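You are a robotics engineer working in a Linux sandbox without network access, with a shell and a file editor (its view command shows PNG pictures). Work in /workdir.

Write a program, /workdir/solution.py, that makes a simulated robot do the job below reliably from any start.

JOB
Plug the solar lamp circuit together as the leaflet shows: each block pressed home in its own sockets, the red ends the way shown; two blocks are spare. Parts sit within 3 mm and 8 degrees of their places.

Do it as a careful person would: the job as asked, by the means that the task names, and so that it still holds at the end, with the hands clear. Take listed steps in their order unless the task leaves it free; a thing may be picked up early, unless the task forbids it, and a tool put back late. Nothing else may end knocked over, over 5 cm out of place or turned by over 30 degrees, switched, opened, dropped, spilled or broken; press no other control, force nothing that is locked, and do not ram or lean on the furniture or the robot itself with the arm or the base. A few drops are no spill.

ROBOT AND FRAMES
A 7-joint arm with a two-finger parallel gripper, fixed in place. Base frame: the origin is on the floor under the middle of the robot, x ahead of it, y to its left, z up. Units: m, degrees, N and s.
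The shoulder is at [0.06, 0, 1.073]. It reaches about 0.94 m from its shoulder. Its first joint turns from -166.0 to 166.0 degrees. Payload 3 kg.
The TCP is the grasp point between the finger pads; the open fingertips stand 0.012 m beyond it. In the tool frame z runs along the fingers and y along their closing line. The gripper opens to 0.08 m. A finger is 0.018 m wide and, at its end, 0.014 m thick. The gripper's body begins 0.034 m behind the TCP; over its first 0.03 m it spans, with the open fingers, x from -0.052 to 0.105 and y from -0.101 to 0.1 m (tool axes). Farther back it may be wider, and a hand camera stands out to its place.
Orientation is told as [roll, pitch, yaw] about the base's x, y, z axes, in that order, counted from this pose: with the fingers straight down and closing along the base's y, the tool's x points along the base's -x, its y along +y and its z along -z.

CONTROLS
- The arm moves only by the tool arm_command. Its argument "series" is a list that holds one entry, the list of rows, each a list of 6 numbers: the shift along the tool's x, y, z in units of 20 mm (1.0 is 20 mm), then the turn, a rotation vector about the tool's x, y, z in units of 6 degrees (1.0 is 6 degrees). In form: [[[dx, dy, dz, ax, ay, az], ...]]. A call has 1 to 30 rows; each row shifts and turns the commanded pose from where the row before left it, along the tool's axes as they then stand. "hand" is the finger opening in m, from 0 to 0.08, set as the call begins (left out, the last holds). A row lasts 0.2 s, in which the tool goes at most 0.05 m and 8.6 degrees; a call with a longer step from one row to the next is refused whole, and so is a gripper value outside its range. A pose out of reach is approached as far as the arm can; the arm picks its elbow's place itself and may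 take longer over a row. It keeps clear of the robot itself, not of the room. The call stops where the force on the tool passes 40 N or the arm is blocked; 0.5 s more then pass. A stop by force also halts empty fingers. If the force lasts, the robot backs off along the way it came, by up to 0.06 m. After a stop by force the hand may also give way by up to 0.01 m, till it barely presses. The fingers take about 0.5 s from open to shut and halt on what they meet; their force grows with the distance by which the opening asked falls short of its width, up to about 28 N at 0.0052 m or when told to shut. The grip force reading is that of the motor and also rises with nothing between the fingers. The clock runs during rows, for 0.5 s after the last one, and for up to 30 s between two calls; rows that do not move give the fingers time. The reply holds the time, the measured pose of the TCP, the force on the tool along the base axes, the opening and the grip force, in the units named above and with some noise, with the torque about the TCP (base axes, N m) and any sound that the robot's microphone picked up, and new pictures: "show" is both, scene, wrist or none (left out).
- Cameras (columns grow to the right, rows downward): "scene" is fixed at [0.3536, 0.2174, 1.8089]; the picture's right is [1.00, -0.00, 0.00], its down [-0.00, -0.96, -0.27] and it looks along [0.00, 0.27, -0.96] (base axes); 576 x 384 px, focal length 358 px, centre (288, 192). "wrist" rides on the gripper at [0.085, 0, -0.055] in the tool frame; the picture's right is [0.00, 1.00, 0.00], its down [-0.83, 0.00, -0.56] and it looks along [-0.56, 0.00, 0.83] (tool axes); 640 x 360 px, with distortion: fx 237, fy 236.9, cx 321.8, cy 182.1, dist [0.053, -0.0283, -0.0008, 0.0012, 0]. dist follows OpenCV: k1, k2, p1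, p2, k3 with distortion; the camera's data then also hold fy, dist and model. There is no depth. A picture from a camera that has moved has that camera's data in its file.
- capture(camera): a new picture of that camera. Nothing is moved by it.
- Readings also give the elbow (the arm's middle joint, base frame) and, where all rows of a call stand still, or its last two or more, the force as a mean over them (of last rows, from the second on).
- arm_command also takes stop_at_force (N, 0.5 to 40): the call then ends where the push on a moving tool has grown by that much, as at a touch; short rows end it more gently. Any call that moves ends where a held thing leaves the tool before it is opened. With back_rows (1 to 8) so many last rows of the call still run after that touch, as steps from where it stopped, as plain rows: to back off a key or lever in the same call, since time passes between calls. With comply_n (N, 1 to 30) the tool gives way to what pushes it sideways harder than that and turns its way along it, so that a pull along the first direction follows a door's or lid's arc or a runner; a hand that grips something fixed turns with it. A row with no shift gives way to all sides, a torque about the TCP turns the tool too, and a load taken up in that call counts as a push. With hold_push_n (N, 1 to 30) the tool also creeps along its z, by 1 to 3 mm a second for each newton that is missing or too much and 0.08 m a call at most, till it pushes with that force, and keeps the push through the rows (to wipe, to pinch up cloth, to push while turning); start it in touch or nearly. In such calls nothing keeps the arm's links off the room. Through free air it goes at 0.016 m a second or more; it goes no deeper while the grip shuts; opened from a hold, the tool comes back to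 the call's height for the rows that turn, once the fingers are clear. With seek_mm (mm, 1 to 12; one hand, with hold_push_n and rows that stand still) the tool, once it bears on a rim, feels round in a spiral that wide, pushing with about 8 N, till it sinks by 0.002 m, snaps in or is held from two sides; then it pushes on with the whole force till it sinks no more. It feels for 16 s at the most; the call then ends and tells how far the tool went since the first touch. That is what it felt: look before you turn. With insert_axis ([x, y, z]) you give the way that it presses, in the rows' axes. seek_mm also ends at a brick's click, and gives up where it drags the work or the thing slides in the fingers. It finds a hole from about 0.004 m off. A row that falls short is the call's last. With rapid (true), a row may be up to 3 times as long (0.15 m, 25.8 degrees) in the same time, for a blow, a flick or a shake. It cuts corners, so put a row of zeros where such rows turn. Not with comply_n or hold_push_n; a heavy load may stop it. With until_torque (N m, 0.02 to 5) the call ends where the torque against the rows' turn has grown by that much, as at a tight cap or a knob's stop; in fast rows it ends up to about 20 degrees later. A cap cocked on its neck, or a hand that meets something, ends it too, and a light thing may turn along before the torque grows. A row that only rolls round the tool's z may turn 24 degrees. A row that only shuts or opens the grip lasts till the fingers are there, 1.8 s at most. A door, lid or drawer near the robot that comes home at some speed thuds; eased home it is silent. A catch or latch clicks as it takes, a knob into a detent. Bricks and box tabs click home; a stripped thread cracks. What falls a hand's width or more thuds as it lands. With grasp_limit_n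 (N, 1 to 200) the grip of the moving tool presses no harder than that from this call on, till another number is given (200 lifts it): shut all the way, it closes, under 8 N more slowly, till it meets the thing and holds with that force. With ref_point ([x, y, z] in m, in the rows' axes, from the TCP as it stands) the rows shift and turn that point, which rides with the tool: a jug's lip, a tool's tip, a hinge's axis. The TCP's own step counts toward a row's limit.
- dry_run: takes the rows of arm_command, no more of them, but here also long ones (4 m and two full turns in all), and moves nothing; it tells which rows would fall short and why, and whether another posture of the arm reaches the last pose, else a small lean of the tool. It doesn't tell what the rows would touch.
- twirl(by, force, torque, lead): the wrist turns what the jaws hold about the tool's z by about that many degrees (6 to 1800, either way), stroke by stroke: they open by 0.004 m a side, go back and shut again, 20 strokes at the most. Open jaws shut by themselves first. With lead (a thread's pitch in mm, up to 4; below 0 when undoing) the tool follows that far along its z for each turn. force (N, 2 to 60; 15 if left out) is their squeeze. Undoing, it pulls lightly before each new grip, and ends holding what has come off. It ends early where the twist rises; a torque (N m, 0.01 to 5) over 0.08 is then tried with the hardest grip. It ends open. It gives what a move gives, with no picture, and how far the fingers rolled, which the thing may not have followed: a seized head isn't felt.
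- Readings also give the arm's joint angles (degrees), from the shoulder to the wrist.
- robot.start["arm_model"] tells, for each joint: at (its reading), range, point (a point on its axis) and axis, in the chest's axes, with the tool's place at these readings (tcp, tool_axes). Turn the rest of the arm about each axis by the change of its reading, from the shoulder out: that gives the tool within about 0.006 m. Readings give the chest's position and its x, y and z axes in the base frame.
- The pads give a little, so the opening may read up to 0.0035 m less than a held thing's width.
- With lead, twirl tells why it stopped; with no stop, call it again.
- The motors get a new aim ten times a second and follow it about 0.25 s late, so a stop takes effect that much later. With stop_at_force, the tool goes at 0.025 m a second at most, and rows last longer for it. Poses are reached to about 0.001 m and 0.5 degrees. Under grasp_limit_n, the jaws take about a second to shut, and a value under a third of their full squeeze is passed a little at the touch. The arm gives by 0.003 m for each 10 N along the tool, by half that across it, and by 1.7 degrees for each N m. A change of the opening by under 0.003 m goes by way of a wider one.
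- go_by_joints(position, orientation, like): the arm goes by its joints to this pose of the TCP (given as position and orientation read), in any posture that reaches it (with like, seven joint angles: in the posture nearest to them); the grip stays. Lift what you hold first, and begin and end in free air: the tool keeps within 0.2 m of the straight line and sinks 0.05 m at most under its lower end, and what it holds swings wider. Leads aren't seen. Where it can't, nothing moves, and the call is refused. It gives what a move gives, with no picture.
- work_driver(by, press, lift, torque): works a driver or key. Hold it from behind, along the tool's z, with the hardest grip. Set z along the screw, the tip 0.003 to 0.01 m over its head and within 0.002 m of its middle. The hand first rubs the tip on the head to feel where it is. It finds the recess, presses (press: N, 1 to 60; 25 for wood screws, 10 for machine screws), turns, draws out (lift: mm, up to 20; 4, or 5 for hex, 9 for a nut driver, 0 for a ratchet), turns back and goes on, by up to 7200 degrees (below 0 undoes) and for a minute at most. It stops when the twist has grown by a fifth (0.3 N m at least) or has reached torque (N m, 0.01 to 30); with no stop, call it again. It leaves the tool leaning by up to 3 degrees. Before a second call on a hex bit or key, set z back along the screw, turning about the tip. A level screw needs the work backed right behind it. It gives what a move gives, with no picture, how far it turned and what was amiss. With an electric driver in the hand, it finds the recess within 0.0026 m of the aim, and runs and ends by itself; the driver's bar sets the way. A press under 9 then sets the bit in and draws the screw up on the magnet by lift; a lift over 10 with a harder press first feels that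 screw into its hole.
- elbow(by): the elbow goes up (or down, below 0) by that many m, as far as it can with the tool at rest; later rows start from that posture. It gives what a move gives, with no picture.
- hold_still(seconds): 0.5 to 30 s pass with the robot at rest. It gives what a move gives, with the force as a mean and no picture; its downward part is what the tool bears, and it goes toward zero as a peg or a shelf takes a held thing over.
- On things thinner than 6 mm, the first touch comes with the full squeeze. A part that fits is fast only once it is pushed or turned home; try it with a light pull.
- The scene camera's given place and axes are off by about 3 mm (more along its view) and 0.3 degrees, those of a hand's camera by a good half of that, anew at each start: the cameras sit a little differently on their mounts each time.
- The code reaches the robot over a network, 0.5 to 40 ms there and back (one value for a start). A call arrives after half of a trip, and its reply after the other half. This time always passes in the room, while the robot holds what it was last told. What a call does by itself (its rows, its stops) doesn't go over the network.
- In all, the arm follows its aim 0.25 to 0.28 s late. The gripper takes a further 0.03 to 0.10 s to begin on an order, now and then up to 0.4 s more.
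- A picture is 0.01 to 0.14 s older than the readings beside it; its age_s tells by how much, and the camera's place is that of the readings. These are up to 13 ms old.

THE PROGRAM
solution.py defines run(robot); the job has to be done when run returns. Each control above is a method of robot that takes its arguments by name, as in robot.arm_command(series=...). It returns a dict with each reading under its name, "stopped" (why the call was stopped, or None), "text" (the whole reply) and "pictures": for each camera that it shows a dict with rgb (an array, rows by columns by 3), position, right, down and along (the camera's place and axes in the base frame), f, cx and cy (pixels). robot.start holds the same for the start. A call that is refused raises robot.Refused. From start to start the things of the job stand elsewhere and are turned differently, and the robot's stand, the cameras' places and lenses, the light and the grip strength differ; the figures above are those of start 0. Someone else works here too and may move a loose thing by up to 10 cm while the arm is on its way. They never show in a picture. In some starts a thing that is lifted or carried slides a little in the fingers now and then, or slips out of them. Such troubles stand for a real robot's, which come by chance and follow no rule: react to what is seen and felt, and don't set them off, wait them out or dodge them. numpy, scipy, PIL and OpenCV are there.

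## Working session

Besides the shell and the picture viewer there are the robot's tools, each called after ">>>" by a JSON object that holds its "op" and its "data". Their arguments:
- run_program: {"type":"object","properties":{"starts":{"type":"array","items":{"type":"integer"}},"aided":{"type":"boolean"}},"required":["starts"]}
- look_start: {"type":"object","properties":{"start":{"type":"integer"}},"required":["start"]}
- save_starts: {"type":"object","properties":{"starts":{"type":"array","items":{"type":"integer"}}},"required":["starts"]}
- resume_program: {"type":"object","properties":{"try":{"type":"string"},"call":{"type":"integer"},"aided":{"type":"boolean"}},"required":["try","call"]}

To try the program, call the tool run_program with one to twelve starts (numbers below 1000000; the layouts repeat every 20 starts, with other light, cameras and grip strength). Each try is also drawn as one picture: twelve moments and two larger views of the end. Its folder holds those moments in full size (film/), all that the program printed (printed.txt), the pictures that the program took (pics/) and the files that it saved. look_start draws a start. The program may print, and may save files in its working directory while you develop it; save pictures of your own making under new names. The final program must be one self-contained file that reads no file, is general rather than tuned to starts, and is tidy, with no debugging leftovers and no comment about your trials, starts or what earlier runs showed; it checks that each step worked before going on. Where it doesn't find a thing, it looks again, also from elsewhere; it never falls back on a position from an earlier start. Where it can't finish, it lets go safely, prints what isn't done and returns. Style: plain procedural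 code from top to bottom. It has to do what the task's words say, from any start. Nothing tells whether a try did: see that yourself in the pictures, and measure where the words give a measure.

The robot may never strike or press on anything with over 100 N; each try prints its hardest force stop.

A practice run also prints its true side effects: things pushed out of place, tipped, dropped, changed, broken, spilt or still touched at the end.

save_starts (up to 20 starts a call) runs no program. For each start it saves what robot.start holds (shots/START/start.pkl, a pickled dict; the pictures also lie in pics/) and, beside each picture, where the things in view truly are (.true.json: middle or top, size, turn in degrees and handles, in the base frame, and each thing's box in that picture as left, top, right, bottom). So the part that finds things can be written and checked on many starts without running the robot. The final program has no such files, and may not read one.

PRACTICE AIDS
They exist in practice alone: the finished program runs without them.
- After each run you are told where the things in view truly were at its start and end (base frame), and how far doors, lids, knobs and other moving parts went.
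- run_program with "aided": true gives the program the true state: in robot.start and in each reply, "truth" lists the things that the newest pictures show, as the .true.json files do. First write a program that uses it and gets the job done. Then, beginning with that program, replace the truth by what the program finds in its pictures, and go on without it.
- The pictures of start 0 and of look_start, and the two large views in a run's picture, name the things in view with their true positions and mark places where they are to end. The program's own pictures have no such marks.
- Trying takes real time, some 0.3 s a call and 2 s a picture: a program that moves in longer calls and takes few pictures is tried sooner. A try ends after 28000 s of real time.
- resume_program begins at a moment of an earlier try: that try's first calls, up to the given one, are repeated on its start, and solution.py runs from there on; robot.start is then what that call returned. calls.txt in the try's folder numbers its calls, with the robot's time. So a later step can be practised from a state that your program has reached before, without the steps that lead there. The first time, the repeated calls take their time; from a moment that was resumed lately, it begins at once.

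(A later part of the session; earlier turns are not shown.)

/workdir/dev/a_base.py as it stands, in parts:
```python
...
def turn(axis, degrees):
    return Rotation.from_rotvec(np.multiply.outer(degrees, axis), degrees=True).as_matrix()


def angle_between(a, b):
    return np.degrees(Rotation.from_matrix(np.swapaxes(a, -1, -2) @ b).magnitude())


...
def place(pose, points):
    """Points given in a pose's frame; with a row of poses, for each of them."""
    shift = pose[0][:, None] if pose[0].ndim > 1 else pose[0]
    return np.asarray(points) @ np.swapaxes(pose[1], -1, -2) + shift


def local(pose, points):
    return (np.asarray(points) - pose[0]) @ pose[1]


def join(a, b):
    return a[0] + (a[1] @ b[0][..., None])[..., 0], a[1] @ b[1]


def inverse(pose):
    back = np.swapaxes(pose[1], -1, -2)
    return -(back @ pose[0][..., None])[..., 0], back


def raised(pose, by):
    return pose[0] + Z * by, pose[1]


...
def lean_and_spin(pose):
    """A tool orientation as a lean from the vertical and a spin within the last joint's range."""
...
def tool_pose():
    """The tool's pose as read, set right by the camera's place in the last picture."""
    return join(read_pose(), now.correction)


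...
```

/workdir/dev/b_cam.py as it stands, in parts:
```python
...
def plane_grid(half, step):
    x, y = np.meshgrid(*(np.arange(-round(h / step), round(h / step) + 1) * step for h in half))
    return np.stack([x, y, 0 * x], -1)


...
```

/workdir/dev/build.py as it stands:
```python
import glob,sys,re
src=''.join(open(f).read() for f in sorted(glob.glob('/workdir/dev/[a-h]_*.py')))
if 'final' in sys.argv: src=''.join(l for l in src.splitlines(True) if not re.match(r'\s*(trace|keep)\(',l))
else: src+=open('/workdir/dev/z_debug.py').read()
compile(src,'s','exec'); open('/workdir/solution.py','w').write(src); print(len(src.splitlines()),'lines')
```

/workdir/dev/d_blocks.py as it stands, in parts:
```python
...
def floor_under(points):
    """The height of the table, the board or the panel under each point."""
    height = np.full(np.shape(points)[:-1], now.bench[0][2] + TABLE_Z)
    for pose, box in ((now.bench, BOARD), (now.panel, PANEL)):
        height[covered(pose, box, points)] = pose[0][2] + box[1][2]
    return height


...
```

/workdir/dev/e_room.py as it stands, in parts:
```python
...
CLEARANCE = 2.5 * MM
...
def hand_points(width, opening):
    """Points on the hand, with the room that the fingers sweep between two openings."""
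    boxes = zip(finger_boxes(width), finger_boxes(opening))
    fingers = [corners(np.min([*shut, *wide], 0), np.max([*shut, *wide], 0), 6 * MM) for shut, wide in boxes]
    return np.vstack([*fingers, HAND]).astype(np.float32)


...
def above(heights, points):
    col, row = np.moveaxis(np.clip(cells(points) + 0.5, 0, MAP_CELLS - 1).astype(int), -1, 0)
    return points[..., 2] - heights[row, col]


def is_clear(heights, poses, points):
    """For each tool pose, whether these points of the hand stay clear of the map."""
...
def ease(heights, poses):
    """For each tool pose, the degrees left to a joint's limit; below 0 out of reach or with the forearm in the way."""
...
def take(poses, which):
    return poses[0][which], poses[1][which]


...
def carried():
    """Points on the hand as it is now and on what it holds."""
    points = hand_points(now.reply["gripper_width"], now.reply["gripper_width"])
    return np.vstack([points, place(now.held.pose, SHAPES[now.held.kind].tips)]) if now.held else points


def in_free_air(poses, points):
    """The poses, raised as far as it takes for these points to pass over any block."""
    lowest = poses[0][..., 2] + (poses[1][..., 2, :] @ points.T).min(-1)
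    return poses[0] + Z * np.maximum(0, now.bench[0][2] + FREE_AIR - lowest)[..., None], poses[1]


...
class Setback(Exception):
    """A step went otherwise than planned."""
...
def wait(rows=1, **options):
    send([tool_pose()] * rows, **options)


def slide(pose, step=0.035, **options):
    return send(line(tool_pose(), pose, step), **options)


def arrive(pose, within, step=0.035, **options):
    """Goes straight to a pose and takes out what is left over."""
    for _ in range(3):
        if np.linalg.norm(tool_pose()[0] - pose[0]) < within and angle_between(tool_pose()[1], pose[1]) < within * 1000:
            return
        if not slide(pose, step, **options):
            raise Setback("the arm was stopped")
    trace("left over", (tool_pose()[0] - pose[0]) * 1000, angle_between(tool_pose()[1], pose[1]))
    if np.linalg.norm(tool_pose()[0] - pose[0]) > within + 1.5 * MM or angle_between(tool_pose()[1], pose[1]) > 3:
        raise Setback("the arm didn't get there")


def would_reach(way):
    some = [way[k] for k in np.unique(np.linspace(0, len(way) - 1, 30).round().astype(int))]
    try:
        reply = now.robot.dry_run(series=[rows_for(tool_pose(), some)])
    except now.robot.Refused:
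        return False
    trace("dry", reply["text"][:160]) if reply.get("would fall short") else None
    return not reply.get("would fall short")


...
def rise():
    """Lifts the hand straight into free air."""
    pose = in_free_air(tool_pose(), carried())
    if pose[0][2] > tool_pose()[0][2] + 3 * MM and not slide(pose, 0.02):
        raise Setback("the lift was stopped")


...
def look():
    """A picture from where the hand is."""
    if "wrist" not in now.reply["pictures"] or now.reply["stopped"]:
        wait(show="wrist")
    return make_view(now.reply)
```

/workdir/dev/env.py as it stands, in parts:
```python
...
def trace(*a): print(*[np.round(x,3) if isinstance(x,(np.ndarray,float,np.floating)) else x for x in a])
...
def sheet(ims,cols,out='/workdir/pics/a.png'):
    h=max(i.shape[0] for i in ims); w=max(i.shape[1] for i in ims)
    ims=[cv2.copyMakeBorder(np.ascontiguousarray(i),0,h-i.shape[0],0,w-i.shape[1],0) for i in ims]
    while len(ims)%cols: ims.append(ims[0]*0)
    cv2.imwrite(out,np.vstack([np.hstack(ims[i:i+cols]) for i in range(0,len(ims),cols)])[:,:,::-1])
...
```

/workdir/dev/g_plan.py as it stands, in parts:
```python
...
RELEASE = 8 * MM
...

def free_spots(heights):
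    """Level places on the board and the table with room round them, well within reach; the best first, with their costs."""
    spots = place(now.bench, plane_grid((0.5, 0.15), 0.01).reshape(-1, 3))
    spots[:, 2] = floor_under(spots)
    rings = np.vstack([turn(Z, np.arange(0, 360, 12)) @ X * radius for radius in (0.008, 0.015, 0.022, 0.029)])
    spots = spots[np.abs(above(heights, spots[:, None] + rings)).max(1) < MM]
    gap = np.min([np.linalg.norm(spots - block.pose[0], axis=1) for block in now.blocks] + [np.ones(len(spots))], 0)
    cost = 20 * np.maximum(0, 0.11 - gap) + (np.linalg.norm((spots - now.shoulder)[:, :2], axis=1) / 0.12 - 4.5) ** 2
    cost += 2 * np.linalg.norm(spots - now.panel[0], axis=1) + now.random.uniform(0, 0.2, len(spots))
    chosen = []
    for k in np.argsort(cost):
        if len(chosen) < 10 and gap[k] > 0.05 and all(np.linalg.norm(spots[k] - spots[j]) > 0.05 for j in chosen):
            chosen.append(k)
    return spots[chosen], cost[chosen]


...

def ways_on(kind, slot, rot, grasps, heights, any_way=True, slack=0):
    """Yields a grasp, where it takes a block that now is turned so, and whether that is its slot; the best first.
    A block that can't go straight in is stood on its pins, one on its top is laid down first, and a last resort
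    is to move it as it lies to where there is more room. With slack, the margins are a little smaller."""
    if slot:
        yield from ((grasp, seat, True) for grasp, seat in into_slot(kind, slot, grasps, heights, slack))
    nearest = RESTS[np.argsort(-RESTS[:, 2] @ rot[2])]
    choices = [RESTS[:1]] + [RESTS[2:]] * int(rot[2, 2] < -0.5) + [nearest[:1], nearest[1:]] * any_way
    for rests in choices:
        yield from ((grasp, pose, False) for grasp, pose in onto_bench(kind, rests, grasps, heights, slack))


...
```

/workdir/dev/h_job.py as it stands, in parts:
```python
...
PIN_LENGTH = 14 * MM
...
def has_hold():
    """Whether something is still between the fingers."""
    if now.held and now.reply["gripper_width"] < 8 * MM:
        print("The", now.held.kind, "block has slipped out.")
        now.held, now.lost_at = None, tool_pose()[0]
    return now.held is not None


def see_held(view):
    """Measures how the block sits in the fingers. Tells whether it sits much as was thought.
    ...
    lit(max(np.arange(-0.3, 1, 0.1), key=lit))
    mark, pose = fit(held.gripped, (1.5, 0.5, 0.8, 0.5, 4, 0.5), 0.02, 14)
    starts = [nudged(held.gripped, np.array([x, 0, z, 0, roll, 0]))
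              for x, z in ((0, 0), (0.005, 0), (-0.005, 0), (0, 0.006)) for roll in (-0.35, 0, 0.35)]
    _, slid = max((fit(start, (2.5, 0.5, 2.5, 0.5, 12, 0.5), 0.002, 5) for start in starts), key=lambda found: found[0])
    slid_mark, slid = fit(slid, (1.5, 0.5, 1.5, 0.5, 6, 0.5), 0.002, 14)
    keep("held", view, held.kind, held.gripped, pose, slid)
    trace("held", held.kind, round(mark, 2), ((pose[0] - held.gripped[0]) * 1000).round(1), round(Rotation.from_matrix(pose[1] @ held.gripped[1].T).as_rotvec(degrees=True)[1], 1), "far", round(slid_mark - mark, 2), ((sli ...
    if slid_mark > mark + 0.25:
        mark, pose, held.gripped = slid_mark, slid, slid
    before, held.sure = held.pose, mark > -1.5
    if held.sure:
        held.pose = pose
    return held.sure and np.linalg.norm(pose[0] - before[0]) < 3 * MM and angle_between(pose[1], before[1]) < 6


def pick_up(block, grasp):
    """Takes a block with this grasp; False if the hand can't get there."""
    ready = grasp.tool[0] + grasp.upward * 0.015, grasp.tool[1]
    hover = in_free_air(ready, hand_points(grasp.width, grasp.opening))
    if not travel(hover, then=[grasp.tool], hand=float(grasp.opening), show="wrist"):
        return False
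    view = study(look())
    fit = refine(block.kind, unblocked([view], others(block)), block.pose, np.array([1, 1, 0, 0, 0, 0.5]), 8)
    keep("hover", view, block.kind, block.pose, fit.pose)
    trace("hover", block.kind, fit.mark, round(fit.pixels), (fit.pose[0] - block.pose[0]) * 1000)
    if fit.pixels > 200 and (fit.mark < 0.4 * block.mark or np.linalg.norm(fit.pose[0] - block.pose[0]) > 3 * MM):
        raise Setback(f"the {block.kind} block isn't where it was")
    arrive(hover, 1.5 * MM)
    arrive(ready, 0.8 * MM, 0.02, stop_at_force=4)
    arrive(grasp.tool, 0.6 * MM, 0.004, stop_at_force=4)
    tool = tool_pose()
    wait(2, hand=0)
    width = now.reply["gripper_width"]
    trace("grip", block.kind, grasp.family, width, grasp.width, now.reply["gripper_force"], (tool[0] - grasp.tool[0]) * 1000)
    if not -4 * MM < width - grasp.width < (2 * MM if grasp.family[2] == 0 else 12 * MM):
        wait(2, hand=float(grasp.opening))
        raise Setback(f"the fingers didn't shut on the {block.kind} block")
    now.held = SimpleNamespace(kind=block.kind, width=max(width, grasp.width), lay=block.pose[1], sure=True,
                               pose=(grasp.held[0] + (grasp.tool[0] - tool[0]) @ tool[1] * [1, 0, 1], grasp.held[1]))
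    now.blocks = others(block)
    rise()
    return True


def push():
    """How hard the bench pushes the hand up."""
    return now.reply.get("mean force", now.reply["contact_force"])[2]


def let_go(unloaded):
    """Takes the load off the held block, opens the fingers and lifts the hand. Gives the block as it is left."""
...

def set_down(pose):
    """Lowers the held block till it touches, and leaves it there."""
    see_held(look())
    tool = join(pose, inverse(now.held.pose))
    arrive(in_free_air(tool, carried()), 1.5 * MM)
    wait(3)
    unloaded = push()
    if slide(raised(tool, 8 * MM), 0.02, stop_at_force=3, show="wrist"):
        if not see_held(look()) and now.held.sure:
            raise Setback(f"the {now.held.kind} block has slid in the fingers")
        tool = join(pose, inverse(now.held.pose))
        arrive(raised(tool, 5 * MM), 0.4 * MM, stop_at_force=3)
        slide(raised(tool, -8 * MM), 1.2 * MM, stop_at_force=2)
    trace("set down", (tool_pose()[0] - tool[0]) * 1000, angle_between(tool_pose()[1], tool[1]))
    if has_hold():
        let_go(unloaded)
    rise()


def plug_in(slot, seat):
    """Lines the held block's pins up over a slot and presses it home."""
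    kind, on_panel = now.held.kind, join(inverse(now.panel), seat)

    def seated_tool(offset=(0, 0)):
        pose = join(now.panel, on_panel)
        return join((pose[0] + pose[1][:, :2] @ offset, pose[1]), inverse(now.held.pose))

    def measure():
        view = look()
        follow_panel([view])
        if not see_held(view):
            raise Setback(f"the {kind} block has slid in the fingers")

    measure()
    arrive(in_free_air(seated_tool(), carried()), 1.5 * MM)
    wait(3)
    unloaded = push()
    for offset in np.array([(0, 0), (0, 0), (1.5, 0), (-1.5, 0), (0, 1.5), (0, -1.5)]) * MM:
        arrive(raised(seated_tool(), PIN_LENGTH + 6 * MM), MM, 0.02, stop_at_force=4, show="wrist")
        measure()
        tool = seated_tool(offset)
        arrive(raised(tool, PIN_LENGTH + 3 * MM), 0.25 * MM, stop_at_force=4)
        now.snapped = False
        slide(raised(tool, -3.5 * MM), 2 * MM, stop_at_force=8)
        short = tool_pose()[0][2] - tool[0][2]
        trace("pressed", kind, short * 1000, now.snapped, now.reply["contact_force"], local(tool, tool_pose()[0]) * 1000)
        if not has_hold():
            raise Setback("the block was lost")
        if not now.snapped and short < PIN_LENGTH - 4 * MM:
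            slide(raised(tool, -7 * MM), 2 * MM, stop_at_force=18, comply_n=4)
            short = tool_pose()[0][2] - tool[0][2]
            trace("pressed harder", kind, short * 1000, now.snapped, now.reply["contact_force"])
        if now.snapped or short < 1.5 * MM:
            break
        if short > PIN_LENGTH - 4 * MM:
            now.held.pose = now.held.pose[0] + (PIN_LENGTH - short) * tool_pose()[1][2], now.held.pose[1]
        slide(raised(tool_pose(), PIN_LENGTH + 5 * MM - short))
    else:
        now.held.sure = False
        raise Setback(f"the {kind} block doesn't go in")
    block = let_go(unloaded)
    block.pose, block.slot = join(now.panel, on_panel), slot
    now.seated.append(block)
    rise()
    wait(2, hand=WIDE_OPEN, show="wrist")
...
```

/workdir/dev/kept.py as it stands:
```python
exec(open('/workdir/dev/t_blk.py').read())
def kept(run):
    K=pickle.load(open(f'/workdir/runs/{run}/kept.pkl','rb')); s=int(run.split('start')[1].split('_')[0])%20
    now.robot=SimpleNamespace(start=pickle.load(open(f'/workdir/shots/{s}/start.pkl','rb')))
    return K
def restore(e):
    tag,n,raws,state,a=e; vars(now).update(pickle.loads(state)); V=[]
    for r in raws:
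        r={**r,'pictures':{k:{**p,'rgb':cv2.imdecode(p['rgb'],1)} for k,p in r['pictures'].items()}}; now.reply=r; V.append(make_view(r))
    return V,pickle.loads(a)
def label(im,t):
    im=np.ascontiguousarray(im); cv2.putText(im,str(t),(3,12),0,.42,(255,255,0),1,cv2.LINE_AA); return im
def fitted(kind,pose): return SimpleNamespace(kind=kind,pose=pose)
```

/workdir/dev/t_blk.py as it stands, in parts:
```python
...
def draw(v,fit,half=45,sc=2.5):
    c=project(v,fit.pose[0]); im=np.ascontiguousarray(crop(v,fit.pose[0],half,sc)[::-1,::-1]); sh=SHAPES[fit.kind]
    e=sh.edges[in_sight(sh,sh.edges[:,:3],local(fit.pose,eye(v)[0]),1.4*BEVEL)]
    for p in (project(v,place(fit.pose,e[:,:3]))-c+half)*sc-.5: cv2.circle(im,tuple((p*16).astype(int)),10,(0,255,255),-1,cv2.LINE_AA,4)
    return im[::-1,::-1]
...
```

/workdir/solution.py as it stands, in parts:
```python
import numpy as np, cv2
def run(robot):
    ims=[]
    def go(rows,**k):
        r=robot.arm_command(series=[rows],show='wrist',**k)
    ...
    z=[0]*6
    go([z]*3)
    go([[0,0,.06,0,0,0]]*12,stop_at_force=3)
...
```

View /workdir/pics/a.png

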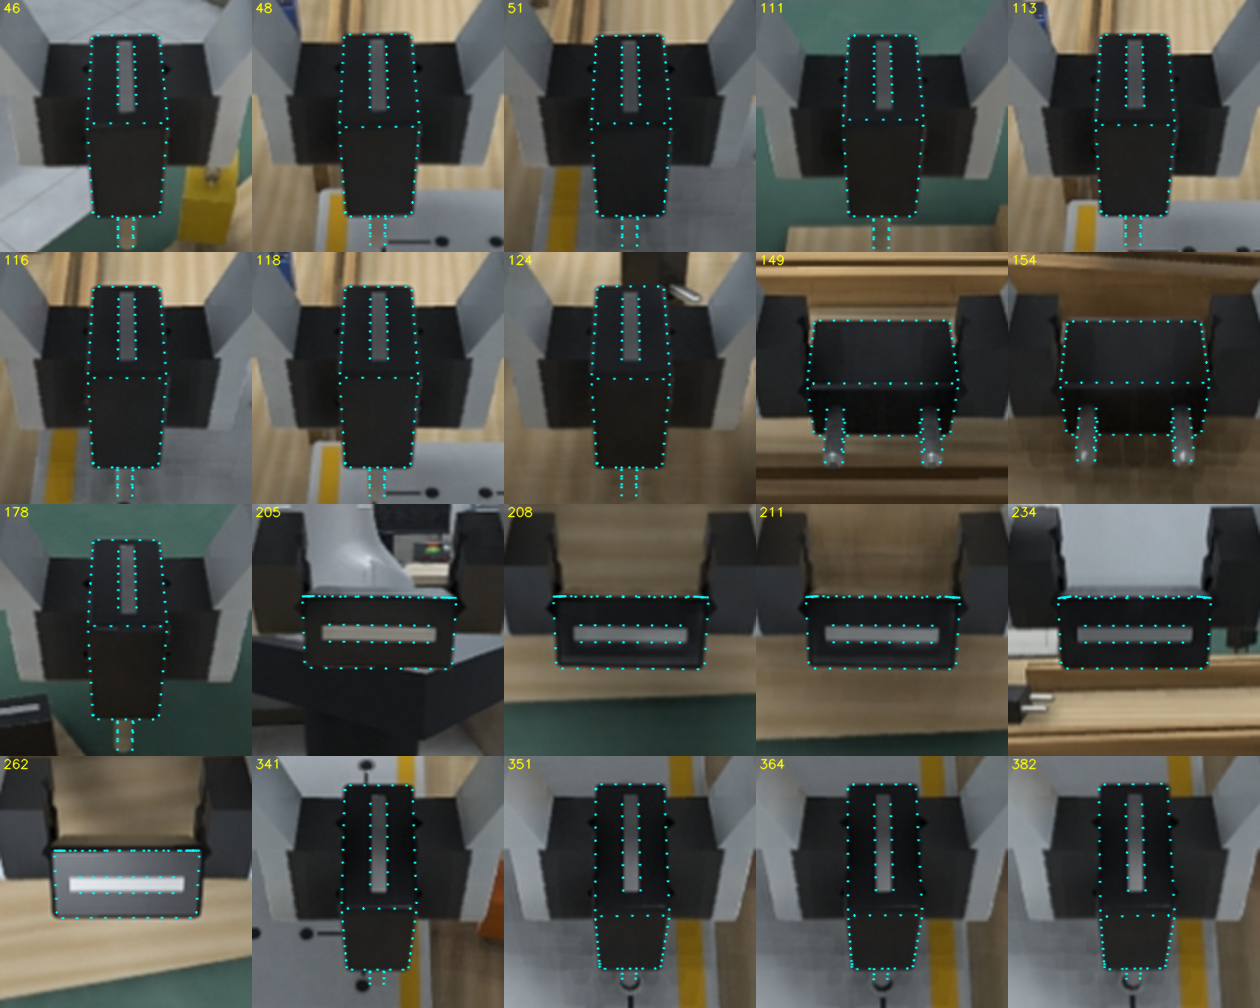

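```bash
cd /workdir/dev; python3 - <<'E'
s=open('g_plan.py').read()
a=s.index('def free_spots'); b=s.index('def ways_on')
s=s[:a]+'''def free_spots(heights, on_rails):
    """Places with room round them, on the rails or on the level, and the cost of each; the best first."""
    if on_rails:
        spots = place(now.bench, [(x, (low[1] + high[1]) / 2, high[2]) for low, high in RAILS
                                  for x in np.linspace(low[0] + 0.02, high[0] - 0.02, 12)])
    else:
        spots = place(now.bench, plane_grid((0.5, 0.15), 0.01).reshape(-1, 3))
        spots[:, 2] = floor_under(spots)
    rings = np.vstack([turn(Z, np.arange(0, 360, 12)) @ X * radius for radius in (0.008, 0.015, 0.022, 0.029)])
    room = above(heights, spots[:, None] + rings)
    spots = spots[(room.min(1) > -MM) & (on_rails | (room.max(1) < MM))]
    gap = np.min([np.linalg.norm(spots - block.pose[0], axis=1) for block in now.blocks] + [np.ones(len(spots))], 0)
    cost = 20 * np.maximum(0, 0.11 - gap) + (np.linalg.norm((spots - now.shoulder)[:, :2], axis=1) / 0.12 - 4.5) ** 2
    cost += 2 * np.linalg.norm(spots - now.panel[0], axis=1) + now.random.uniform(0, 0.2, len(spots))
    chosen = []
    for k in np.argsort(cost):
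        if on_rails or len(chosen) < 10 and gap[k] > 0.05 and all(np.linalg.norm(spots[k] - spots[j]) > 0.05 for j in chosen):
            chosen.append(k)
    return spots[chosen], cost[chosen]


def onto_bench(kind, rests, grasps, heights, slack):
    """Yields pairs of a grasp and a pose on a free spot in one of these rests, roughly the best first.
    A block can't stand on its pins by itself, so that rest is in the groove of a rail."""
    on_rails = rests[0][2, 2] > 0.5
    spots, costs = free_spots(heights, on_rails)
    heights = heights - slack * 2 * MM
    yaws = now.bench[1] @ turn(Z, [0, 180] if on_rails else np.arange(0, 360, 20) + now.random.uniform(0, 20))
    tried = set()
    points = {width: hand_points(width, width + RELEASE) for width in {grasp.width for grasp in grasps}}
    for grasp, number in itertools.product(grasps, range(len(rests))):
        depth = HALF_HEIGHT if on_rails else -(SHAPES[kind].tips @ rests[number][2]).min()
        lowest = place(join((Z * depth, rests[number]), inverse(grasp.held)), points[grasp.width])[:, 2].min()
        if (grasp.family, number) in tried or lowest + on_rails * 0.016 < CLEARANCE + (0.5 - 2 * slack) * MM:
            continue
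        tried.add((grasp.family, number))
        poses = np.repeat(spots + Z * depth, len(yaws), 0), np.tile(yaws @ rests[number], (len(spots), 1, 1))
        tools = join(poses, inverse(grasp.held))
        clear = np.flatnonzero(is_clear(heights, tools, points[grasp.width]))
        spare = ease(heights, take(tools, clear))
        spin = np.abs(lean_and_spin(take(tools, clear))[1] - lean_and_spin(grasp.tool)[1]) if len(clear) else 0
        cost = np.repeat(costs, len(yaws))[clear] + np.maximum(0, 35 - spare) / 12 + spin / 300
        for k in [k for k in np.argsort(cost) if spare[k] > 8 - 5 * slack][:3]:
            yield grasp, take(poses, clear[k])


'''+s[b:]
s=s.replace("is stood on its pins, one on its top","is stood in a rail, one on its top")
open('g_plan.py','w').write(s)

s=open('e_room.py').read()
a=s.index('def arrive'); b=s.index('def would_reach')
s=s[:a]+'''def approach(pose, direction, gaps, **options):
    """Nears a pose from one side by stages, each of which takes out what the last one left over."""
    for gap in gaps:
        far = np.linalg.norm(pose[0] + direction * gap - tool_pose()[0]) > 0.012
        if not slide((pose[0] + direction * gap, pose[1]), 0.02 if far else 0.004, stop_at_force=4, **options):
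            raise Setback("the hand met something")
    miss = pose[0] + direction * gaps[-1] - tool_pose()[0]
    trace("left over", (miss * 1000).round(1), round(angle_between(tool_pose()[1], pose[1]), 1))
    if np.linalg.norm(miss) > 2 * MM or angle_between(tool_pose()[1], pose[1]) > 3:
        raise Setback("the arm didn't get there")


'''+s[b:]
open('e_room.py','w').write(s)

s=open('h_job.py').read()
s=s.replace('''    arrive(hover, 1.5 * MM)
    arrive(ready, 0.8 * MM, 0.02, stop_at_force=4)
    arrive(grasp.tool, 0.6 * MM, 0.004, stop_at_force=4)
''','''    approach(grasp.tool, grasp.upward, (0.025, 0.015, 0.005, 0))
''')
s=s.replace('''    now.held = SimpleNamespace(kind=block.kind, width=max(width, grasp.width), lay=block.pose[1], sure=True,
                               pose=(grasp.held[0] + (grasp.tool[0] - tool[0]) @ tool[1] * [1, 0, 1], grasp.held[1]))
''','''    pose = grasp.held[0] + (grasp.tool[0] - tool[0]) @ tool[1] * [1, 0, 1], grasp.held[1]
    now.held = SimpleNamespace(kind=block.kind, width=max(width, grasp.width), lay=block.pose[1], sure=True, pose=pose, gripped=pose)
''')
s=s.replace("slid_mark > mark + 0.25","slid_mark > mark + 0.5")
a=s.index('def set_down'); b=s.index('def plug_in')
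s=s[:a]+'''def set_down(pose):
    """Lowers the held block till it touches, and leaves it there. With its pins down, it feels for the rail's groove."""
    pins = PIN_LENGTH if pose[1][2, 2] > 0.5 else 0
    wait(3)
    unloaded = push()
    for aside in np.array((0, 2, -2, 4, -4) if pins else (0,)) * MM:
        see_held(look())
        approach(join(pose, inverse(now.held.pose)), Z, [pins + 0.012], show="wrist")
        if not see_held(look()) and now.held.sure:
            raise Setback(f"the {now.held.kind} block has slid in the fingers")
        tool = join((pose[0] + pose[1][:, 1] * aside, pose[1]), inverse(now.held.pose))
        approach(tool, Z, [pins + 0.008, pins + 0.005])
        slide(raised(tool, -8 * MM), 1.2 * MM, stop_at_force=3, **({"comply_n": 1.5} if pins else {}))
        short = tool_pose()[0][2] - tool[0][2]
        trace("set down", aside, (local((tool[0], pose[1]), tool_pose()[0]) * 1000).round(1), angle_between(tool_pose()[1], tool[1]))
        if not has_hold():
            raise Setback("the block was lost")
        if not pins or short < pins / 2:
            break
        slide(raised(tool_pose(), 0.012))
    else:
        raise Setback(f"the {now.held.kind} block doesn't go into the rail")
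    let_go(unloaded)
    rise()


'''+s[b:]
s=s.replace('''    measure()
    arrive(in_free_air(seated_tool(), carried()), 1.5 * MM)
''','''    measure()
''')
s=s.replace('''        arrive(raised(seated_tool(), PIN_LENGTH + 6 * MM), MM, 0.02, stop_at_force=4, show="wrist")
''','''        approach(seated_tool(), Z, [PIN_LENGTH + 0.011], show="wrist")
''')
s=s.replace('''        arrive(raised(tool, PIN_LENGTH + 3 * MM), 0.25 * MM, stop_at_force=4)
''','''        approach(tool, Z, [PIN_LENGTH + 0.007, PIN_LENGTH + 0.004])
''')
s=s.replace('''now.held.pose = now.held.pose[0] + (PIN_LENGTH - short) * tool_pose()[1][2], now.held.pose[1]''','''now.held.gripped = now.held.pose = now.held.pose[0] + (PIN_LENGTH - short) * tool_pose()[1][2], now.held.pose[1]''')
s=s.replace("slide(raised(tool_pose(), PIN_LENGTH + 5 * MM - short))","slide(raised(tool_pose(), PIN_LENGTH + 0.014 - short))")
open('h_job.py','w').write(s)
E
grep -n "arrive" *.py | head; cd /workdir; python3 dev/build.py
```

```text
1579 lines
```

>>> {"op": "run_program", "data": {"starts": [0]}}

```text
start 0: the program ran to its end; ended at 1070 s after 546 calls; force stops 0; side effects: none; picture: runs/012_start0/film.png
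truly, at the start (base frame, m): solar block middle [0.153, 0.699, 0.778], turned -132.0 degrees; diode block middle [0.305, 0.544, 0.78], turned -146.0 degrees; capacitor block middle [0.288, 0.798, 0.784], turned 75.0 degrees; fuse block middle [0.566, 0.272, 0.78], turned -149.0 degrees; resistor block middle [0.12, 0.66, 0.78], turned 169.0 degrees; lamp block middle [0.508, 0.319, 0.783], turned -119.0 degrees; link block middle [0.17, 0.629, 0.777], turned 0.0 degrees; link block middle [0.687, 0.395, 0.777], turned -165.0 degrees; link block middle [0.092, 0.735, 0.777], turned 134.0 degrees; link block middle [0.713, 0.44, 0.777], turned -67.0 degrees; link block middle [0.307, 0.746, 0.779], turned -68.0 degrees; link block middle [0.716, 0.496, 0.768], turned -180.0 degrees; spare resistor block middle [0.59, 0.315, 0.782], turned -45.0 degrees
truly, at the end (base frame, m): solar block middle [0.153, 0.699, 0.778], turned -132.0 degrees; diode block middle [0.408, 0.427, 0.768], turned -143.0 degrees; capacitor block middle [0.288, 0.798, 0.784], turned 75.0 degrees; fuse block middle [0.566, 0.272, 0.78], turned -149.0 degrees; resistor block middle [0.12, 0.66, 0.78], turned 169.0 degrees; link block middle [0.318, 0.613, 0.785], turned 135.0 degrees; link block middle [0.403, 0.529, 0.785], turned 135.0 degrees; link block middle [0.36, 0.571, 0.785], turned 135.0 degrees; link block middle [0.36, 0.613, 0.785], turned -134.0 degrees; link block middle [0.317, 0.656, 0.785], turned -134.0 degrees; link block middle [0.487, 0.614, 0.785], turned 136.0 degrees; circuit work board middle [0.385, 0.597, 0.762], turned -45.0 degrees; spare resistor block middle [0.59, 0.315, 0.782], turned -45.0 degrees; socket panel middle [0.403, 0.614, 0.77], turned -45.0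 degrees; circuit leaflet middle [0.563, 0.843, 0.883], turned -52.0 degrees
Setback: the arm didn't get there
The link block isn't in its seat.
The diode block has slipped out.
Setback: the diode block isn't where it was
Setback: the diode block isn't where it was
Setback: the diode block isn't where it was
Setback: the diode block isn't where it was
Setback: the diode block isn't where it was
Setback: the diode block isn't where it was
Setback: the diode block isn't where it was
Setback: the diode block isn't where it was
Setback: the diode block isn't where it was
Setback: the diode block isn't where it was
Setback: the diode block isn't where it was
Not done: the diode block at (-60, 60) mm on the panel.
Not done: the solar block at (-90, 30) mm on the panel.
Not done: the fuse block at (0, 60) mm on the panel.
Not done: the capacitor block at (-30, 30) mm on the panel.
Not done: the lamp block at (90, -30) mm on the panel.
Not done: the resistor block at (90, 30) mm on the panel.
```

```bash
cd /workdir/runs/012_start0; grep -v "sighted\|\] panel\|stopped stopped in row .*changed by" log.txt | cut -c1-170 | awk 'NR>2' | head -175 | sed 's/np.int64//' | tail -n +1 | grep -v "left over \[[ -]*0\.[0-4]\? *[ -]*0\.[0-4]\? *[ -]*0\.[0-4]\? *\]" | head -120
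```

```text
[38 93s] inspected link 2.6 [-0.173 -0.155  0.003] [-0.  0.  1.] 179.4
[41 104s] hover link 2.7 1626 [-0.376  0.388  0.   ]
[45 111s] left over [-0.6  0.1  0.3] 0.2
[46 112s] grip link (1, -1, 0, (0)) 0.013 0.014 28.4 [ 0.645 -0.083 -0.334]
[48 115s] held link 0.73 [-1.   0.1  0.2] 1.4 far 0.08 [-2.3  0.1  1.3] -1.2
[48 115s] deliver link True [-0.059 -0.06   0.011] [0. 0. 1.] 1.4
[51 122s] held link 0.56 [-1.4  0.   0.8] 1.2 far 0.12 [-2.8  0.   1.8] -1.0
[53 126s] left over [ 0.7  0.2 -0.6] 0.3
[53 126s] held link 0.56 [-1.4  0.   1. ] -0.5 far 0.09 [-2.7  0.1  1.7] -1.0
[55 129s] left over [ 0.2  0.9 -0.3] 0.2
[56 131s] pressed link 12.9 False [0.1, 0.3, 1.4] [  1.5  -1.3 -12.9]
[58 133s] held link 0.57 [-0.4  0.   1.2] -0.0 far 0.07 [-1.2  0.   1.7] -0.5
[60 136s] left over [ 0.8 -0.2 -0.7] 0.2
[61 139s] pressed link -0.762 True [0.9, 1.1, 5.2] [-1.3  0.2  0.8]
[62 141s] load 5.1 [1.11, 0.72, 5.09]
[64 143s] load 3.2 [1.9, 1.9, 3.12]
[66 146s] load 3.0 [1.66, 1.89, 2.98]
[70 152s] seated link 2.0 1743 [-0.546  0.166 -0.442] 2.4
[78 165s] inspected link 2.0 [-0.304 -0.135  0.003] [ 0. -0.  1.] 133.0
[80 174s] hover link 2.8 1581 [0.451 0.501 0.   ]
[84 181s] left over [0.3 0.7 0.1] 0.1
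[85 182s] grip link (1, 1, 0, (0)) 0.014 0.014 28.3 [-0.334 -0.697 -0.05 ]
[87 185s] held link 0.52 [-0.7  0.1  0.3] 1.0 far 0.12 [-2.6  0.1  1.7] -1.5
[87 185s] deliver link True [ 0.001 -0.06   0.011] [0. 0. 1.] 1.0
[89 188s] held link 0.62 [-0.5  0.   1.9] 2.5 far 0.09 [-2.5  0.   3.5] -0.5
[91 193s] left over [-1.6  0.5 -1. ] 0.5
[91 193s] held link 0.53 [-0.4  0.   1.5] 1.6 far 0.12 [-2.3  0.   3.2] -0.7
[93 196s] left over [0.1 0.6 0.5] 0.4
[94 199s] pressed link 0.405 True [1.0, 0.2, 0.2] [-0.066  0.421 -0.404]
[95 200s] load 0.17 [-0.25, 0.63, 0.2]
[98 205s] seated link 2.1 1778 [ 0.063 -0.159  0.331] 2.9
[105 224s] inspected link 2.3 [0.357 0.045 0.003] [-0. -0.  1.] 14.8
[107 229s] hover link 2.8 1599 [0.165 0.252 0.   ]
[111 235s] left over [ 0.1  0.9 -1.1] 0.3
[112 237s] grip link (1, -1, 0, (0)) 0.014 0.014 28.3 [-0.1 -0.9  1.1]
[114 240s] held link 0.4 [-1.2 -0.   0.8] 0.6 far 0.06 [-2.3 -0.1  1.5] 0.1
[114 240s] deliver link True [ 0.061 -0.06   0.011] [0. 0. 1.] 0.617
[116 243s] held link 0.63 [-1.2 -0.   0.6] 1.9 far 0.01 [-1.5 -0.   0.8] 1.8
[118 247s] left over [ 0.4 -1.6  1.2] 0.3
[118 247s] SETBACK the arm didn't get there
[120 250s] held link 0.61 [-1.1  0.   0.6] 2.0 far 0.02 [-1.8  0.   1.4] -0.5
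[120 250s] deliver link True [ 0.061 -0.06   0.011] [0. 0. 1.] 2.0
[122 252s] held link 0.59 [-0.8 -0.   0.4] 2.0 far 0.09 [-2.1 -0.1  1.6] -0.7
[124 256s] held link 0.56 [-1.4  0.   0.7] 1.8 far 0.06 [-2.7  0.1  1.9] -0.9
[127 261s] pressed link 0.092 True [-1.4, 0.0, 0.9] [-1.2  0.4 -0.1]
[128 263s] load 0.28 [-0.38, 0.75, 0.25]
[131 268s] seated link 2.1 1798 [0.049 0.221 0.366] 3.7
[138 279s] inspected link 2.2 [-0.16   0.024  0.003] [-0. -0.  1.] 113.0
[140 287s] hover link 2.8 1559 [-0.912  0.723  0.   ]
[145 296s] grip link (1, 1, 0, (0)) 0.013 0.014 27.7 [ 0.104 -0.103 -0.437]
[147 298s] held link 0.53 [-1.5  0.1 -1.1] -0.8 far 0.05 [-1.3  0.1 -1.2] -0.5
[147 298s] deliver link True [-0.089 -0.03   0.011] [0. 0. 1.] 0.858
[149 302s] held link 0.64 [-1.8  0.1 -0.8] -2.2 far 0.04 [-1.8  0.1 -0.8] -2.2
[151 306s] left over [-0.6 -0.5  0.8] 0.4
[151 306s] held link 0.59 [-1.8  0.  -0.8] -2.2 far 0.02 [-1.8  0.1 -0.8] -2.3
[153 309s] left over [ 0.8  0.4 -0.3] 0.1
[154 311s] pressed link 12.1 False [1.2, 0.8, 2.3] [ -0.2  -0.4 -12.1]
[156 313s] left over [ 0.2  0.6 -0.9] 0.1
[156 313s] held link 0.61 [0.5 0.  1.4] 0.4 far 0.02 [-0.1  0.1  1.9] -0.1
[159 319s] pressed link -1.1 True [-0.7, -0.1, 5.2] [-1.2  0.2  1. ]
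[160 321s] load 5.4 [-0.8, -0.12, 5.36]
[162 324s] load 3.6 [-0.37, 0.77, 3.53]
[164 326s] load 3.6 [-0.23, 1.11, 3.5]
[168 332s] seated link 1.8 1728 [ 1.3  0.1 -1.5] 2.0
[175 346s] inspected link 2.5 [0.344 0.095 0.003] [ 0. -0.  1.] 112.1
[177 354s] hover link 2.8 1669 [ 0.219 -0.192  0.   ]
[181 360s] left over [ 0.5 -0.3 -0.1] 0.3
[182 362s] grip link (1, 1, 0, (0)) 0.014 0.014 28.3 [-0.48   0.341  0.067]
[184 365s] held link 0.34 [-1.2 -0.   0.8] 1.4 far 0.07 [-1.6 -0.1  1.1] 0.9
[184 365s] deliver link True [-0.029 -0.031  0.011] [0. 0. 1.] 1.4
[186 369s] held link 0.7 [-1.2 -0.   0.9] 1.1 far 0.04 [-1.7 -0.   1.2] 0.7
[188 373s] left over [-1.2 -0.6  0.6] 0.3
[188 373s] held link 0.6 [-1.2 -0.   0.9] 1.3 far 0.05 [-3.1  0.   2.6] -1.0
[190 376s] left over [-0.7  0.4  0.1] 0.1
[191 379s] pressed link -0.432 True [2.3, 1.4, 0.2] [-0.668  0.073  0.447]
[192 380s] load -0.01 [1.1, 1.37, -0.17]
[195 385s] seated link 1.8 1738 [ 1.9  0.2 -2. ] 1.7
[202 401s] inspected link 1.6 [ 0.306  0.137 -0.006] [-0. -0.  1.] -1.8
[204 407s] hover link 1.9 1277 [ 0.038 -0.023  0.   ]
[208 414s] left over [-0.  -0.7  0.6] 0.2
[209 415s] grip link (1, -1, 0, (15)) 0.013 0.014 28.0 [ 0.035  0.735 -0.567]
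[211 418s] held link 0.32 [-1.3 -0.   0.8] -0.3 far 0.01 [-1.7  0.   1.1] -0.8
[211 418s] deliver link True [0.061 0.059 0.011] [0. 0. 1.] 15.3
[213 424s] held link 0.81 [-1.5  0.   0.9] -0.8 far 0.03 [-2.2 -0.   1.7] -0.6
[215 428s] left over [-0.5  0.2  1.6] 0.2
[215 428s] held link 0.83 [-1.5  0.   1. ] -0.9 far 0.02 [-2.2  0.   1.6] -0.7
[217 431s] left over [ 0.3 -0.7 -0. ] 0.5
[218 433s] pressed link 11.0 False [-1.6, -1.4, 1.7] [  2.5  -1.6 -10.8]
[220 435s] left over [-0.4 -0.3 -0.6] 0.2
[220 435s] held link 0.71 [-0.3 -0.   2.3] 2.2 far 0.1 [-1.2 -0.   3.3] 0.1
[222 438s] left over [0.2 0.3 0.6] 0.3
[223 441s] pressed link -0.889 True [-0.8, -0.4, -0.5] [-1.   0.1  0.7]
[224 443s] load 0.21 [-0.5, 0.83, 0.03]
[227 448s] seated link 2.2 1671 [4.6 0.1 7.1] 19.2
[234 458s] inspected link 1.4 [0.061 0.06  0.01 ] [-0.006 -0.056  0.998] 135.3
[236 466s] hover link 2.0 1736 [-0.196  0.526  0.   ]
[240 472s] left over [-0.2 -0.3  0.5] 0.4
[241 473s] grip link (1, 1, 0, (0)) 0.014 0.014 28.4 [ 0.155  0.271 -0.527]
[242 473s] HEARD pop
[243 476s] held link 0.7 [-0.8  0.1  0.1] 1.7 far 0.07 [-1.9  0.1  1.2] -1.4
[243 476s] deliver link True [0.061 0.059 0.011] [0. 0. 1.] 2.1
[245 478s] held link 0.64 [-0.8  0.1  0.1] 1.6 far 0.09 [-2.1  0.1  1.3] -1.5
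[247 482s] left over [ 0.1 -0.5 -0. ] 0.4
[247 482s] held link 0.59 [-0.8  0.1  0.1] 1.6 far 0.07 [-2.   0.1  1.2] -1.3
[249 485s] left over [ 0.8  0.3 -0.8] 0.4
[250 488s] pressed link -0.49 True [-0.6, 1.2, -1.0] [-1.1 -0.2  0.5]
[251 490s] load -0.24 [-1.11, 0.28, -0.01]
[254 494s] seated link 2.1 1802 [ 0.429 -0.125 -0.281] 3.4
[262 511s] inspected diode 2.3 [-0.018 -0.119  0.003] [-0. -0.  1.] -146.7
[265 519s] hover diode 2.5 1999 [-0.123 -0.072  0.   ]
[269 526s] left over [-0.3 -1.  -0.1] 0.1
[270 527s] grip diode (1, 1, 0, (0)) 0.017 0.018 27.4 [0.3 1.  0.1]
[286 556s] inspected diode 2.4 [ 0.009 -0.125 -0.013] [ 0. -1. -0.] -146.7
[289 561s] hover diode 2.6 2244 [ 0.011 -0.191  0.   ]
[294 570s] grip diode (0, 1, 0, (-5)) 0.029 0.03 28.5 [ 0.38   0.166 -0.09 ]
[296 573s] held diode -0.37 [-0.7  0.3  0.8] 2.0 far -0.03 [-9.1  1.6 11.4] 17.3
[296 573s] deliver diode False [ 0.16  -0.14  -0.013] [ 0. -1.  0.] 7.0
[300 578s] held diode -0.36 [-0.7  0.3  0.9] 1.7 far -0.13 [-8.8  1.5 10.4] 15.0
[301 582s] left over [ 0.5 -0.5  0.3] 0.1
[301 582s] held diode -0.12 [-0.3  0.3  0.6] 2.2 far 0.11 [-4.7  1.1  3.9] -1.8
```

```bash
cd /workdir/runs/012_start0; grep -v "\] panel\|stopped stopped in row .*changed by" log.txt | cut -c1-170 | awk -F'[][ ]' '$2>=296' | sed 's/np.int64//' | head -32; cat > /tmp/a.py <<'E'
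exec(open('/workdir/dev/kept.py').read())
ims=[]
for e in kept('012_start0'):
    if e[0]=='hover' and 280<e[1]<400:
        (v,),(kind,before,pose)=restore(e); ims+=[label(draw(v,fitted(kind,before),50,2.4),e[1]),draw(v,fitted(kind,pose),50,2.4)]
    if e[0]=='held' and 280<e[1]<400:
        (v,),(kind,before,pose,far)=restore(e); ims+=[label(draw(v,fitted(kind,join(v.tool,pose)),60,2),e[1])]
sheet(ims[:15],5)
E
python3 /tmp/a.py
```

```text
[296 573s] held diode -0.37 [-0.7  0.3  0.8] 2.0 far -0.03 [-9.1  1.6 11.4] 17.3
[296 573s] deliver diode False [ 0.16  -0.14  -0.013] [ 0. -1.  0.] 7.0
[300 578s] held diode -0.36 [-0.7  0.3  0.9] 1.7 far -0.13 [-8.8  1.5 10.4] 15.0
[301 582s] left over [ 0.5 -0.5  0.3] 0.1
[301 582s] held diode -0.12 [-0.3  0.3  0.6] 2.2 far 0.11 [-4.7  1.1  3.9] -1.8
[303 584s] left over [ 0.7 -0.8  0.4] 0.2
[304 586s] set down 0.0 [-1.1  0.4  0.3] 0.244
[305 588s] load 0.4 [-0.01, -0.11, 0.2]
[313 601s] sighted diode 2.7 [ 0.16  -0.135 -0.014] (2.58, 17606)
[313 601s] inspected diode 2.4 [ 0.16  -0.139 -0.013] [ 0. -1.  0.] -142.6
[315 610s] hover diode 2.5 2204 [-0.091 -0.26   0.   ]
[319 618s] left over [-0.6  0.6  0.8] 0.4
[320 619s] grip diode (0, 1, 0, (0)) 0.03 0.03 27.9 [ 0.611 -0.589 -0.773]
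[322 622s] held diode -0.22 [-1.6  0.6  0.9] 1.1 far 0.03 [-7.3  1.5  6.3] 5.7
[322 622s] deliver diode False [ 0.15  -0.14  -0.013] [ 0. -1.  0.] 1.1
[326 626s] held diode -0.27 [-1.5  0.6  0.8] 1.4 far 0.12 [-7.6  1.5  6.5] 5.3
[327 630s] left over [0.  0.8 0.6] 0.4
[327 630s] held diode -0.17 [-1.1  0.6  0.6] 1.4 far 0.09 [-3.2  1.   2. ] -0.5
[329 633s] left over [-0.6 -0.2 -0.1] 0.3
[330 635s] set down 0.0 [-0.3  0.8 -0.3] 0.34
[331 636s] load 0.39 [0.26, -0.37, 0.11]
[341 651s] sighted diode 2.7 [ 0.15  -0.136 -0.014] (2.49, 16610)
[341 651s] inspected diode 2.3 [ 0.151 -0.14  -0.013] [ 0. -1.  0.] -145.3
[343 660s] hover diode 2.5 2169 [0.091 0.155 0.   ]
[347 667s] left over [ 0.2  0.1 -0.2] 0.0
[348 668s] grip diode (0, 1, 0, (0)) 0.029 0.03 27.8 [-0.154 -0.081  0.211]
[350 671s] held diode -0.21 [-2.1  0.7  1.1] 0.9 far 0.07 [-9.   1.3  8.8] 14.0
[350 671s] deliver diode False [ 0.16  -0.13  -0.013] [ 0. -1.  0.] 0.903
[354 676s] held diode -0.18 [-2.1  0.6  1.1] 1.0 far 0.01 [-8.5  1.3  8.2] 12.9
[355 680s] left over [-1.2 -0.9 -0.7] 0.2
[355 680s] held diode -0.16 [-1.8  0.5  0.9] 1.0 far -0.01 [-8.6  1.4  8.4] 13.2
[357 682s] left over [ 0.7 -0.  -0.1] 0.2
```

View /workdir/pics/a.png

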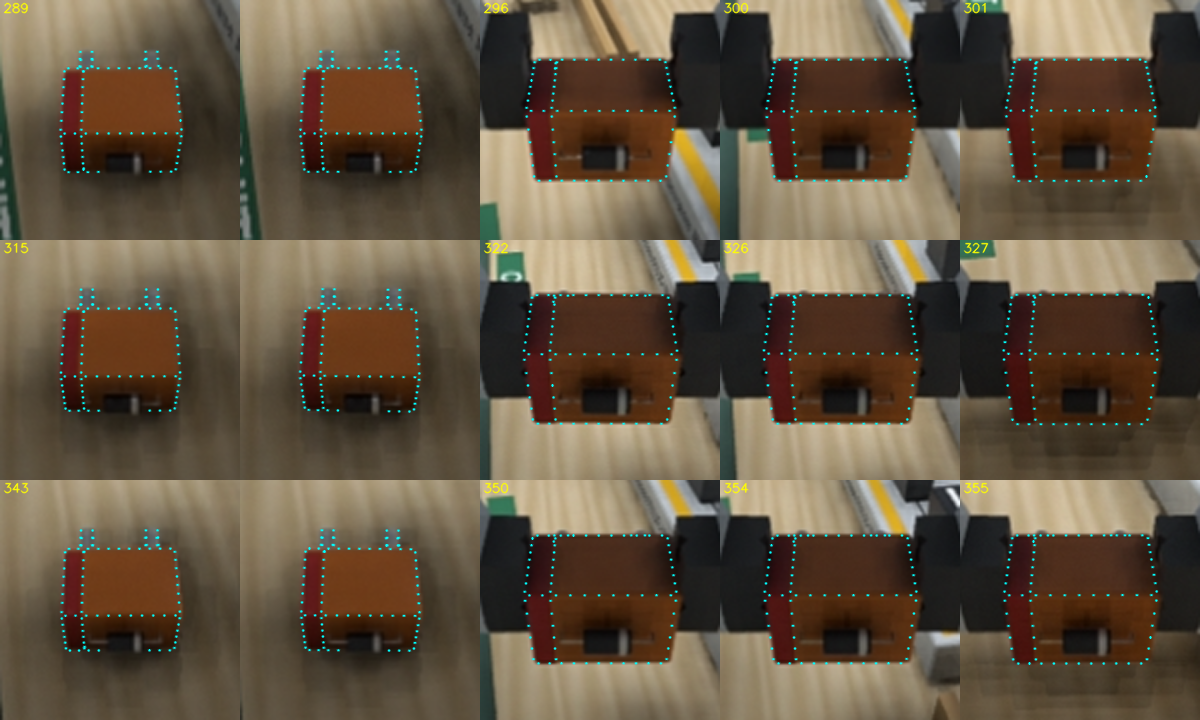

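```bash
cd /workdir; cat > solution.py <<'E'
import numpy as np
from scipy.spatial.transform import Rotation
def run(robot):
    z=[0]*6; r=robot.arm_command(series=[[z]*2]); 
    R=Rotation.from_euler('xyz',r['orientation'],degrees=True).as_matrix()@np.diag([-1.,1,-1]); p0=np.array(r['position']); cmd=np.zeros(3)
    def go(d,n=1,still=2,**k):
        nonlocal cmd
        cmd=cmd+d
        r=robot.arm_command(series=[[[*(np.array(d)/20/n),0,0,0]]*n+[z]*still],**k)
        print(d,still,list(k),(((np.array(r['position'])-p0)@R)*1000-cmd).round(1),r['orientation'],round(r['clock'],1))
    for k in ({},{'stop_at_force':4}):
        go([0,0,0],**k); go([0,0,0],still=10,**k); go([0,0,20],2,**k); go([0,0,0],**k); go([0,0,0],still=10,**k)
        go([0,0,4],**k); go([0,0,4],**k); go([0,0,4],4,**k); go([1,0,0],**k); go([1,0,0],**k); go([0,1,0],**k); go([0,1,0],**k); go([-2,-2,0],**k); go([0,0,-32],2,**k)
E
```

```text
(no output)
```

>>> {"op": "resume_program", "data": {"try": "012_start0", "call": 51}}

```text
start 0: the program ran to its end; ended at 164 s after 29 calls; force stops 0; side effects: circuit black x00 is still touched; picture: runs/013_start0/film.png
truly, at the start (base frame, m): solar block middle [0.153, 0.699, 0.778], turned -132.0 degrees; diode block middle [0.305, 0.544, 0.78], turned -146.0 degrees; capacitor block middle [0.288, 0.798, 0.784], turned 75.0 degrees; fuse block middle [0.566, 0.272, 0.78], turned -149.0 degrees; resistor block middle [0.12, 0.66, 0.78], turned 169.0 degrees; lamp block middle [0.508, 0.319, 0.783], turned -119.0 degrees; link block middle [0.17, 0.629, 0.777], turned 0.0 degrees; link block middle [0.687, 0.395, 0.777], turned -165.0 degrees; link block middle [0.092, 0.735, 0.777], turned 134.0 degrees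; link block middle [0.713, 0.44, 0.777], turned -67.0 degrees; link block middle [0.307, 0.746, 0.779], turned -68.0 degrees; link block middle [0.716, 0.496, 0.768], turned -180.0 degrees; spare resistor block middle [0.59, 0.315, 0.782], turned -45.0 degrees
truly, at the end (base frame, m): solar block middle [0.153, 0.699, 0.778], turned -132.0 degrees; diode block middle [0.305, 0.544, 0.78], turned -146.0 degrees; capacitor block middle [0.288, 0.798, 0.784], turned 75.0 degrees; fuse block middle [0.566, 0.272, 0.78], turned -149.0 degrees; resistor block middle [0.12, 0.66, 0.78], turned 169.0 degrees; lamp block middle [0.508, 0.319, 0.783], turned -119.0 degrees; link block middle [0.318, 0.615, 0.839], turned 135.0 degrees; link block middle [0.687, 0.395, 0.777], turned -165.0 degrees; link block middle [0.092, 0.735, 0.777], turned 134.0 degrees; link block middle [0.713, 0.44, 0.777], turned -67.0 degrees; link block middle [0.307, 0.746, 0.779], turned -68.0 degrees; link block middle [0.716, 0.496, 0.768], turned -180.0 degrees; socket panel middle [0.403, 0.615, 0.77], turned -45.0 degrees; circuit work board middle [0.385, 0.598, 0.762], turned -45.0 degrees; spare lamp block middle [0.227, 0.848, 0.785], turned -45.0 degrees; circuit leaflet middle [0.563, 0.843, 0.883], turned -52.0 degrees
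[0, 0, 0] 2 [] [-0.1 -0.1 -0.1] [-0.1, -1.6, 135.1] 123.8
[0, 0, 0] 10 [] [-0.1 -0.1 -0.1] [-0.1, -1.6, 135.1] 126.5
[0, 0, 20] 2 [] [ 0.9  0.5 -0. ] [-0.1, -1.6, 135.1] 127.9
[0, 0, 0] 2 [] [ 0.9  0.5 -0.1] [-0.1, -1.6, 135.1] 129.0
[0, 0, 0] 10 [] [ 0.9  0.5 -0.1] [-0.1, -1.6, 135.1] 131.8
[0, 0, 4] 2 [] [ 1.7  0.  -0.1] [-0.1, -1.6, 135.1] 132.9
[0, 0, 4] 2 [] [ 1.7 -0.  -0.1] [-0.1, -1.6, 135.1] 134.0
[0, 0, 4] 2 [] [ 0.3 -0.2  0. ] [-0.1, -1.6, 135.1] 135.8
[1, 0, 0] 2 [] [ 1.  -0.3 -0. ] [-0.1, -1.6, 135.1] 136.9
[1, 0, 0] 2 [] [ 0.4  0.6 -0.2] [-0.1, -1.6, 135.1] 138.1
[0, 1, 0] 2 [] [ 1.2  0.2 -0.2] [-0.1, -1.6, 135.1] 139.2
[0, 1, 0] 2 [] [ 0.9  0.7 -0.2] [-0.1, -1.6, 135.1] 140.4
[-2, -2, 0] 2 [] [0.3 0.8 0.8] [-0.1, -1.6, 135.1] 141.5
[0, 0, -32] 2 [] [-0.5 -0.4  0.6] [-0.1, -1.6, 135.1] 142.9
[0, 0, 0] 2 ['stop_at_force'] [-0.5 -0.4  0.5] [-0.1, -1.6, 135.1] 144.0
[0, 0, 0] 10 ['stop_at_force'] [-0.5 -0.4  0.5] [-0.1, -1.6, 135.1] 146.7
[0, 0, 20] 2 ['stop_at_force'] [ 0.1 -0.1  0.4] [-0.1, -1.6, 135.1] 148.5
[0, 0, 0] 2 ['stop_at_force'] [ 0.1 -0.1  0.3] [-0.1, -1.6, 135.1] 149.6
[0, 0, 0] 10 ['stop_at_force'] [ 0.1 -0.1  0.3] [-0.1, -1.6, 135.1] 152.4
[0, 0, 4] 2 ['stop_at_force'] [ 0.4 -0.2 -0.2] [-0.1, -1.6, 135.1] 153.5
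[0, 0, 4] 2 ['stop_at_force'] [ 0.6 -0.4 -0.3] [-0.1, -1.6, 135.1] 154.7
[0, 0, 4] 2 ['stop_at_force'] [ 0.7 -0.  -0.4] [-0.1, -1.6, 135.1] 156.4
[1, 0, 0] 2 ['stop_at_force'] [ 1.2 -0.1 -0.5] [-0.1, -1.6, 135.1] 157.6
[1, 0, 0] 2 ['stop_at_force'] [ 1.4 -0.4 -0.7] [-0.1, -1.6, 135.1] 158.7
[0, 1, 0] 2 ['stop_at_force'] [ 0.9 -0.5 -0.7] [-0.1, -1.6, 135.1] 159.8
[0, 1, 0] 2 ['stop_at_force'] [ 0.8 -0.2 -0.8] [-0.1, -1.6, 135.1] 161.0
[-2, -2, 0] 2 ['stop_at_force'] [ 1.2  0.3 -0.3] [-0.1, -1.6, 135.1] 162.2
[0, 0, -32] 2 ['stop_at_force'] [1.2 0.8 0.2] [-0.1, -1.6, 135.1] 164.4
```

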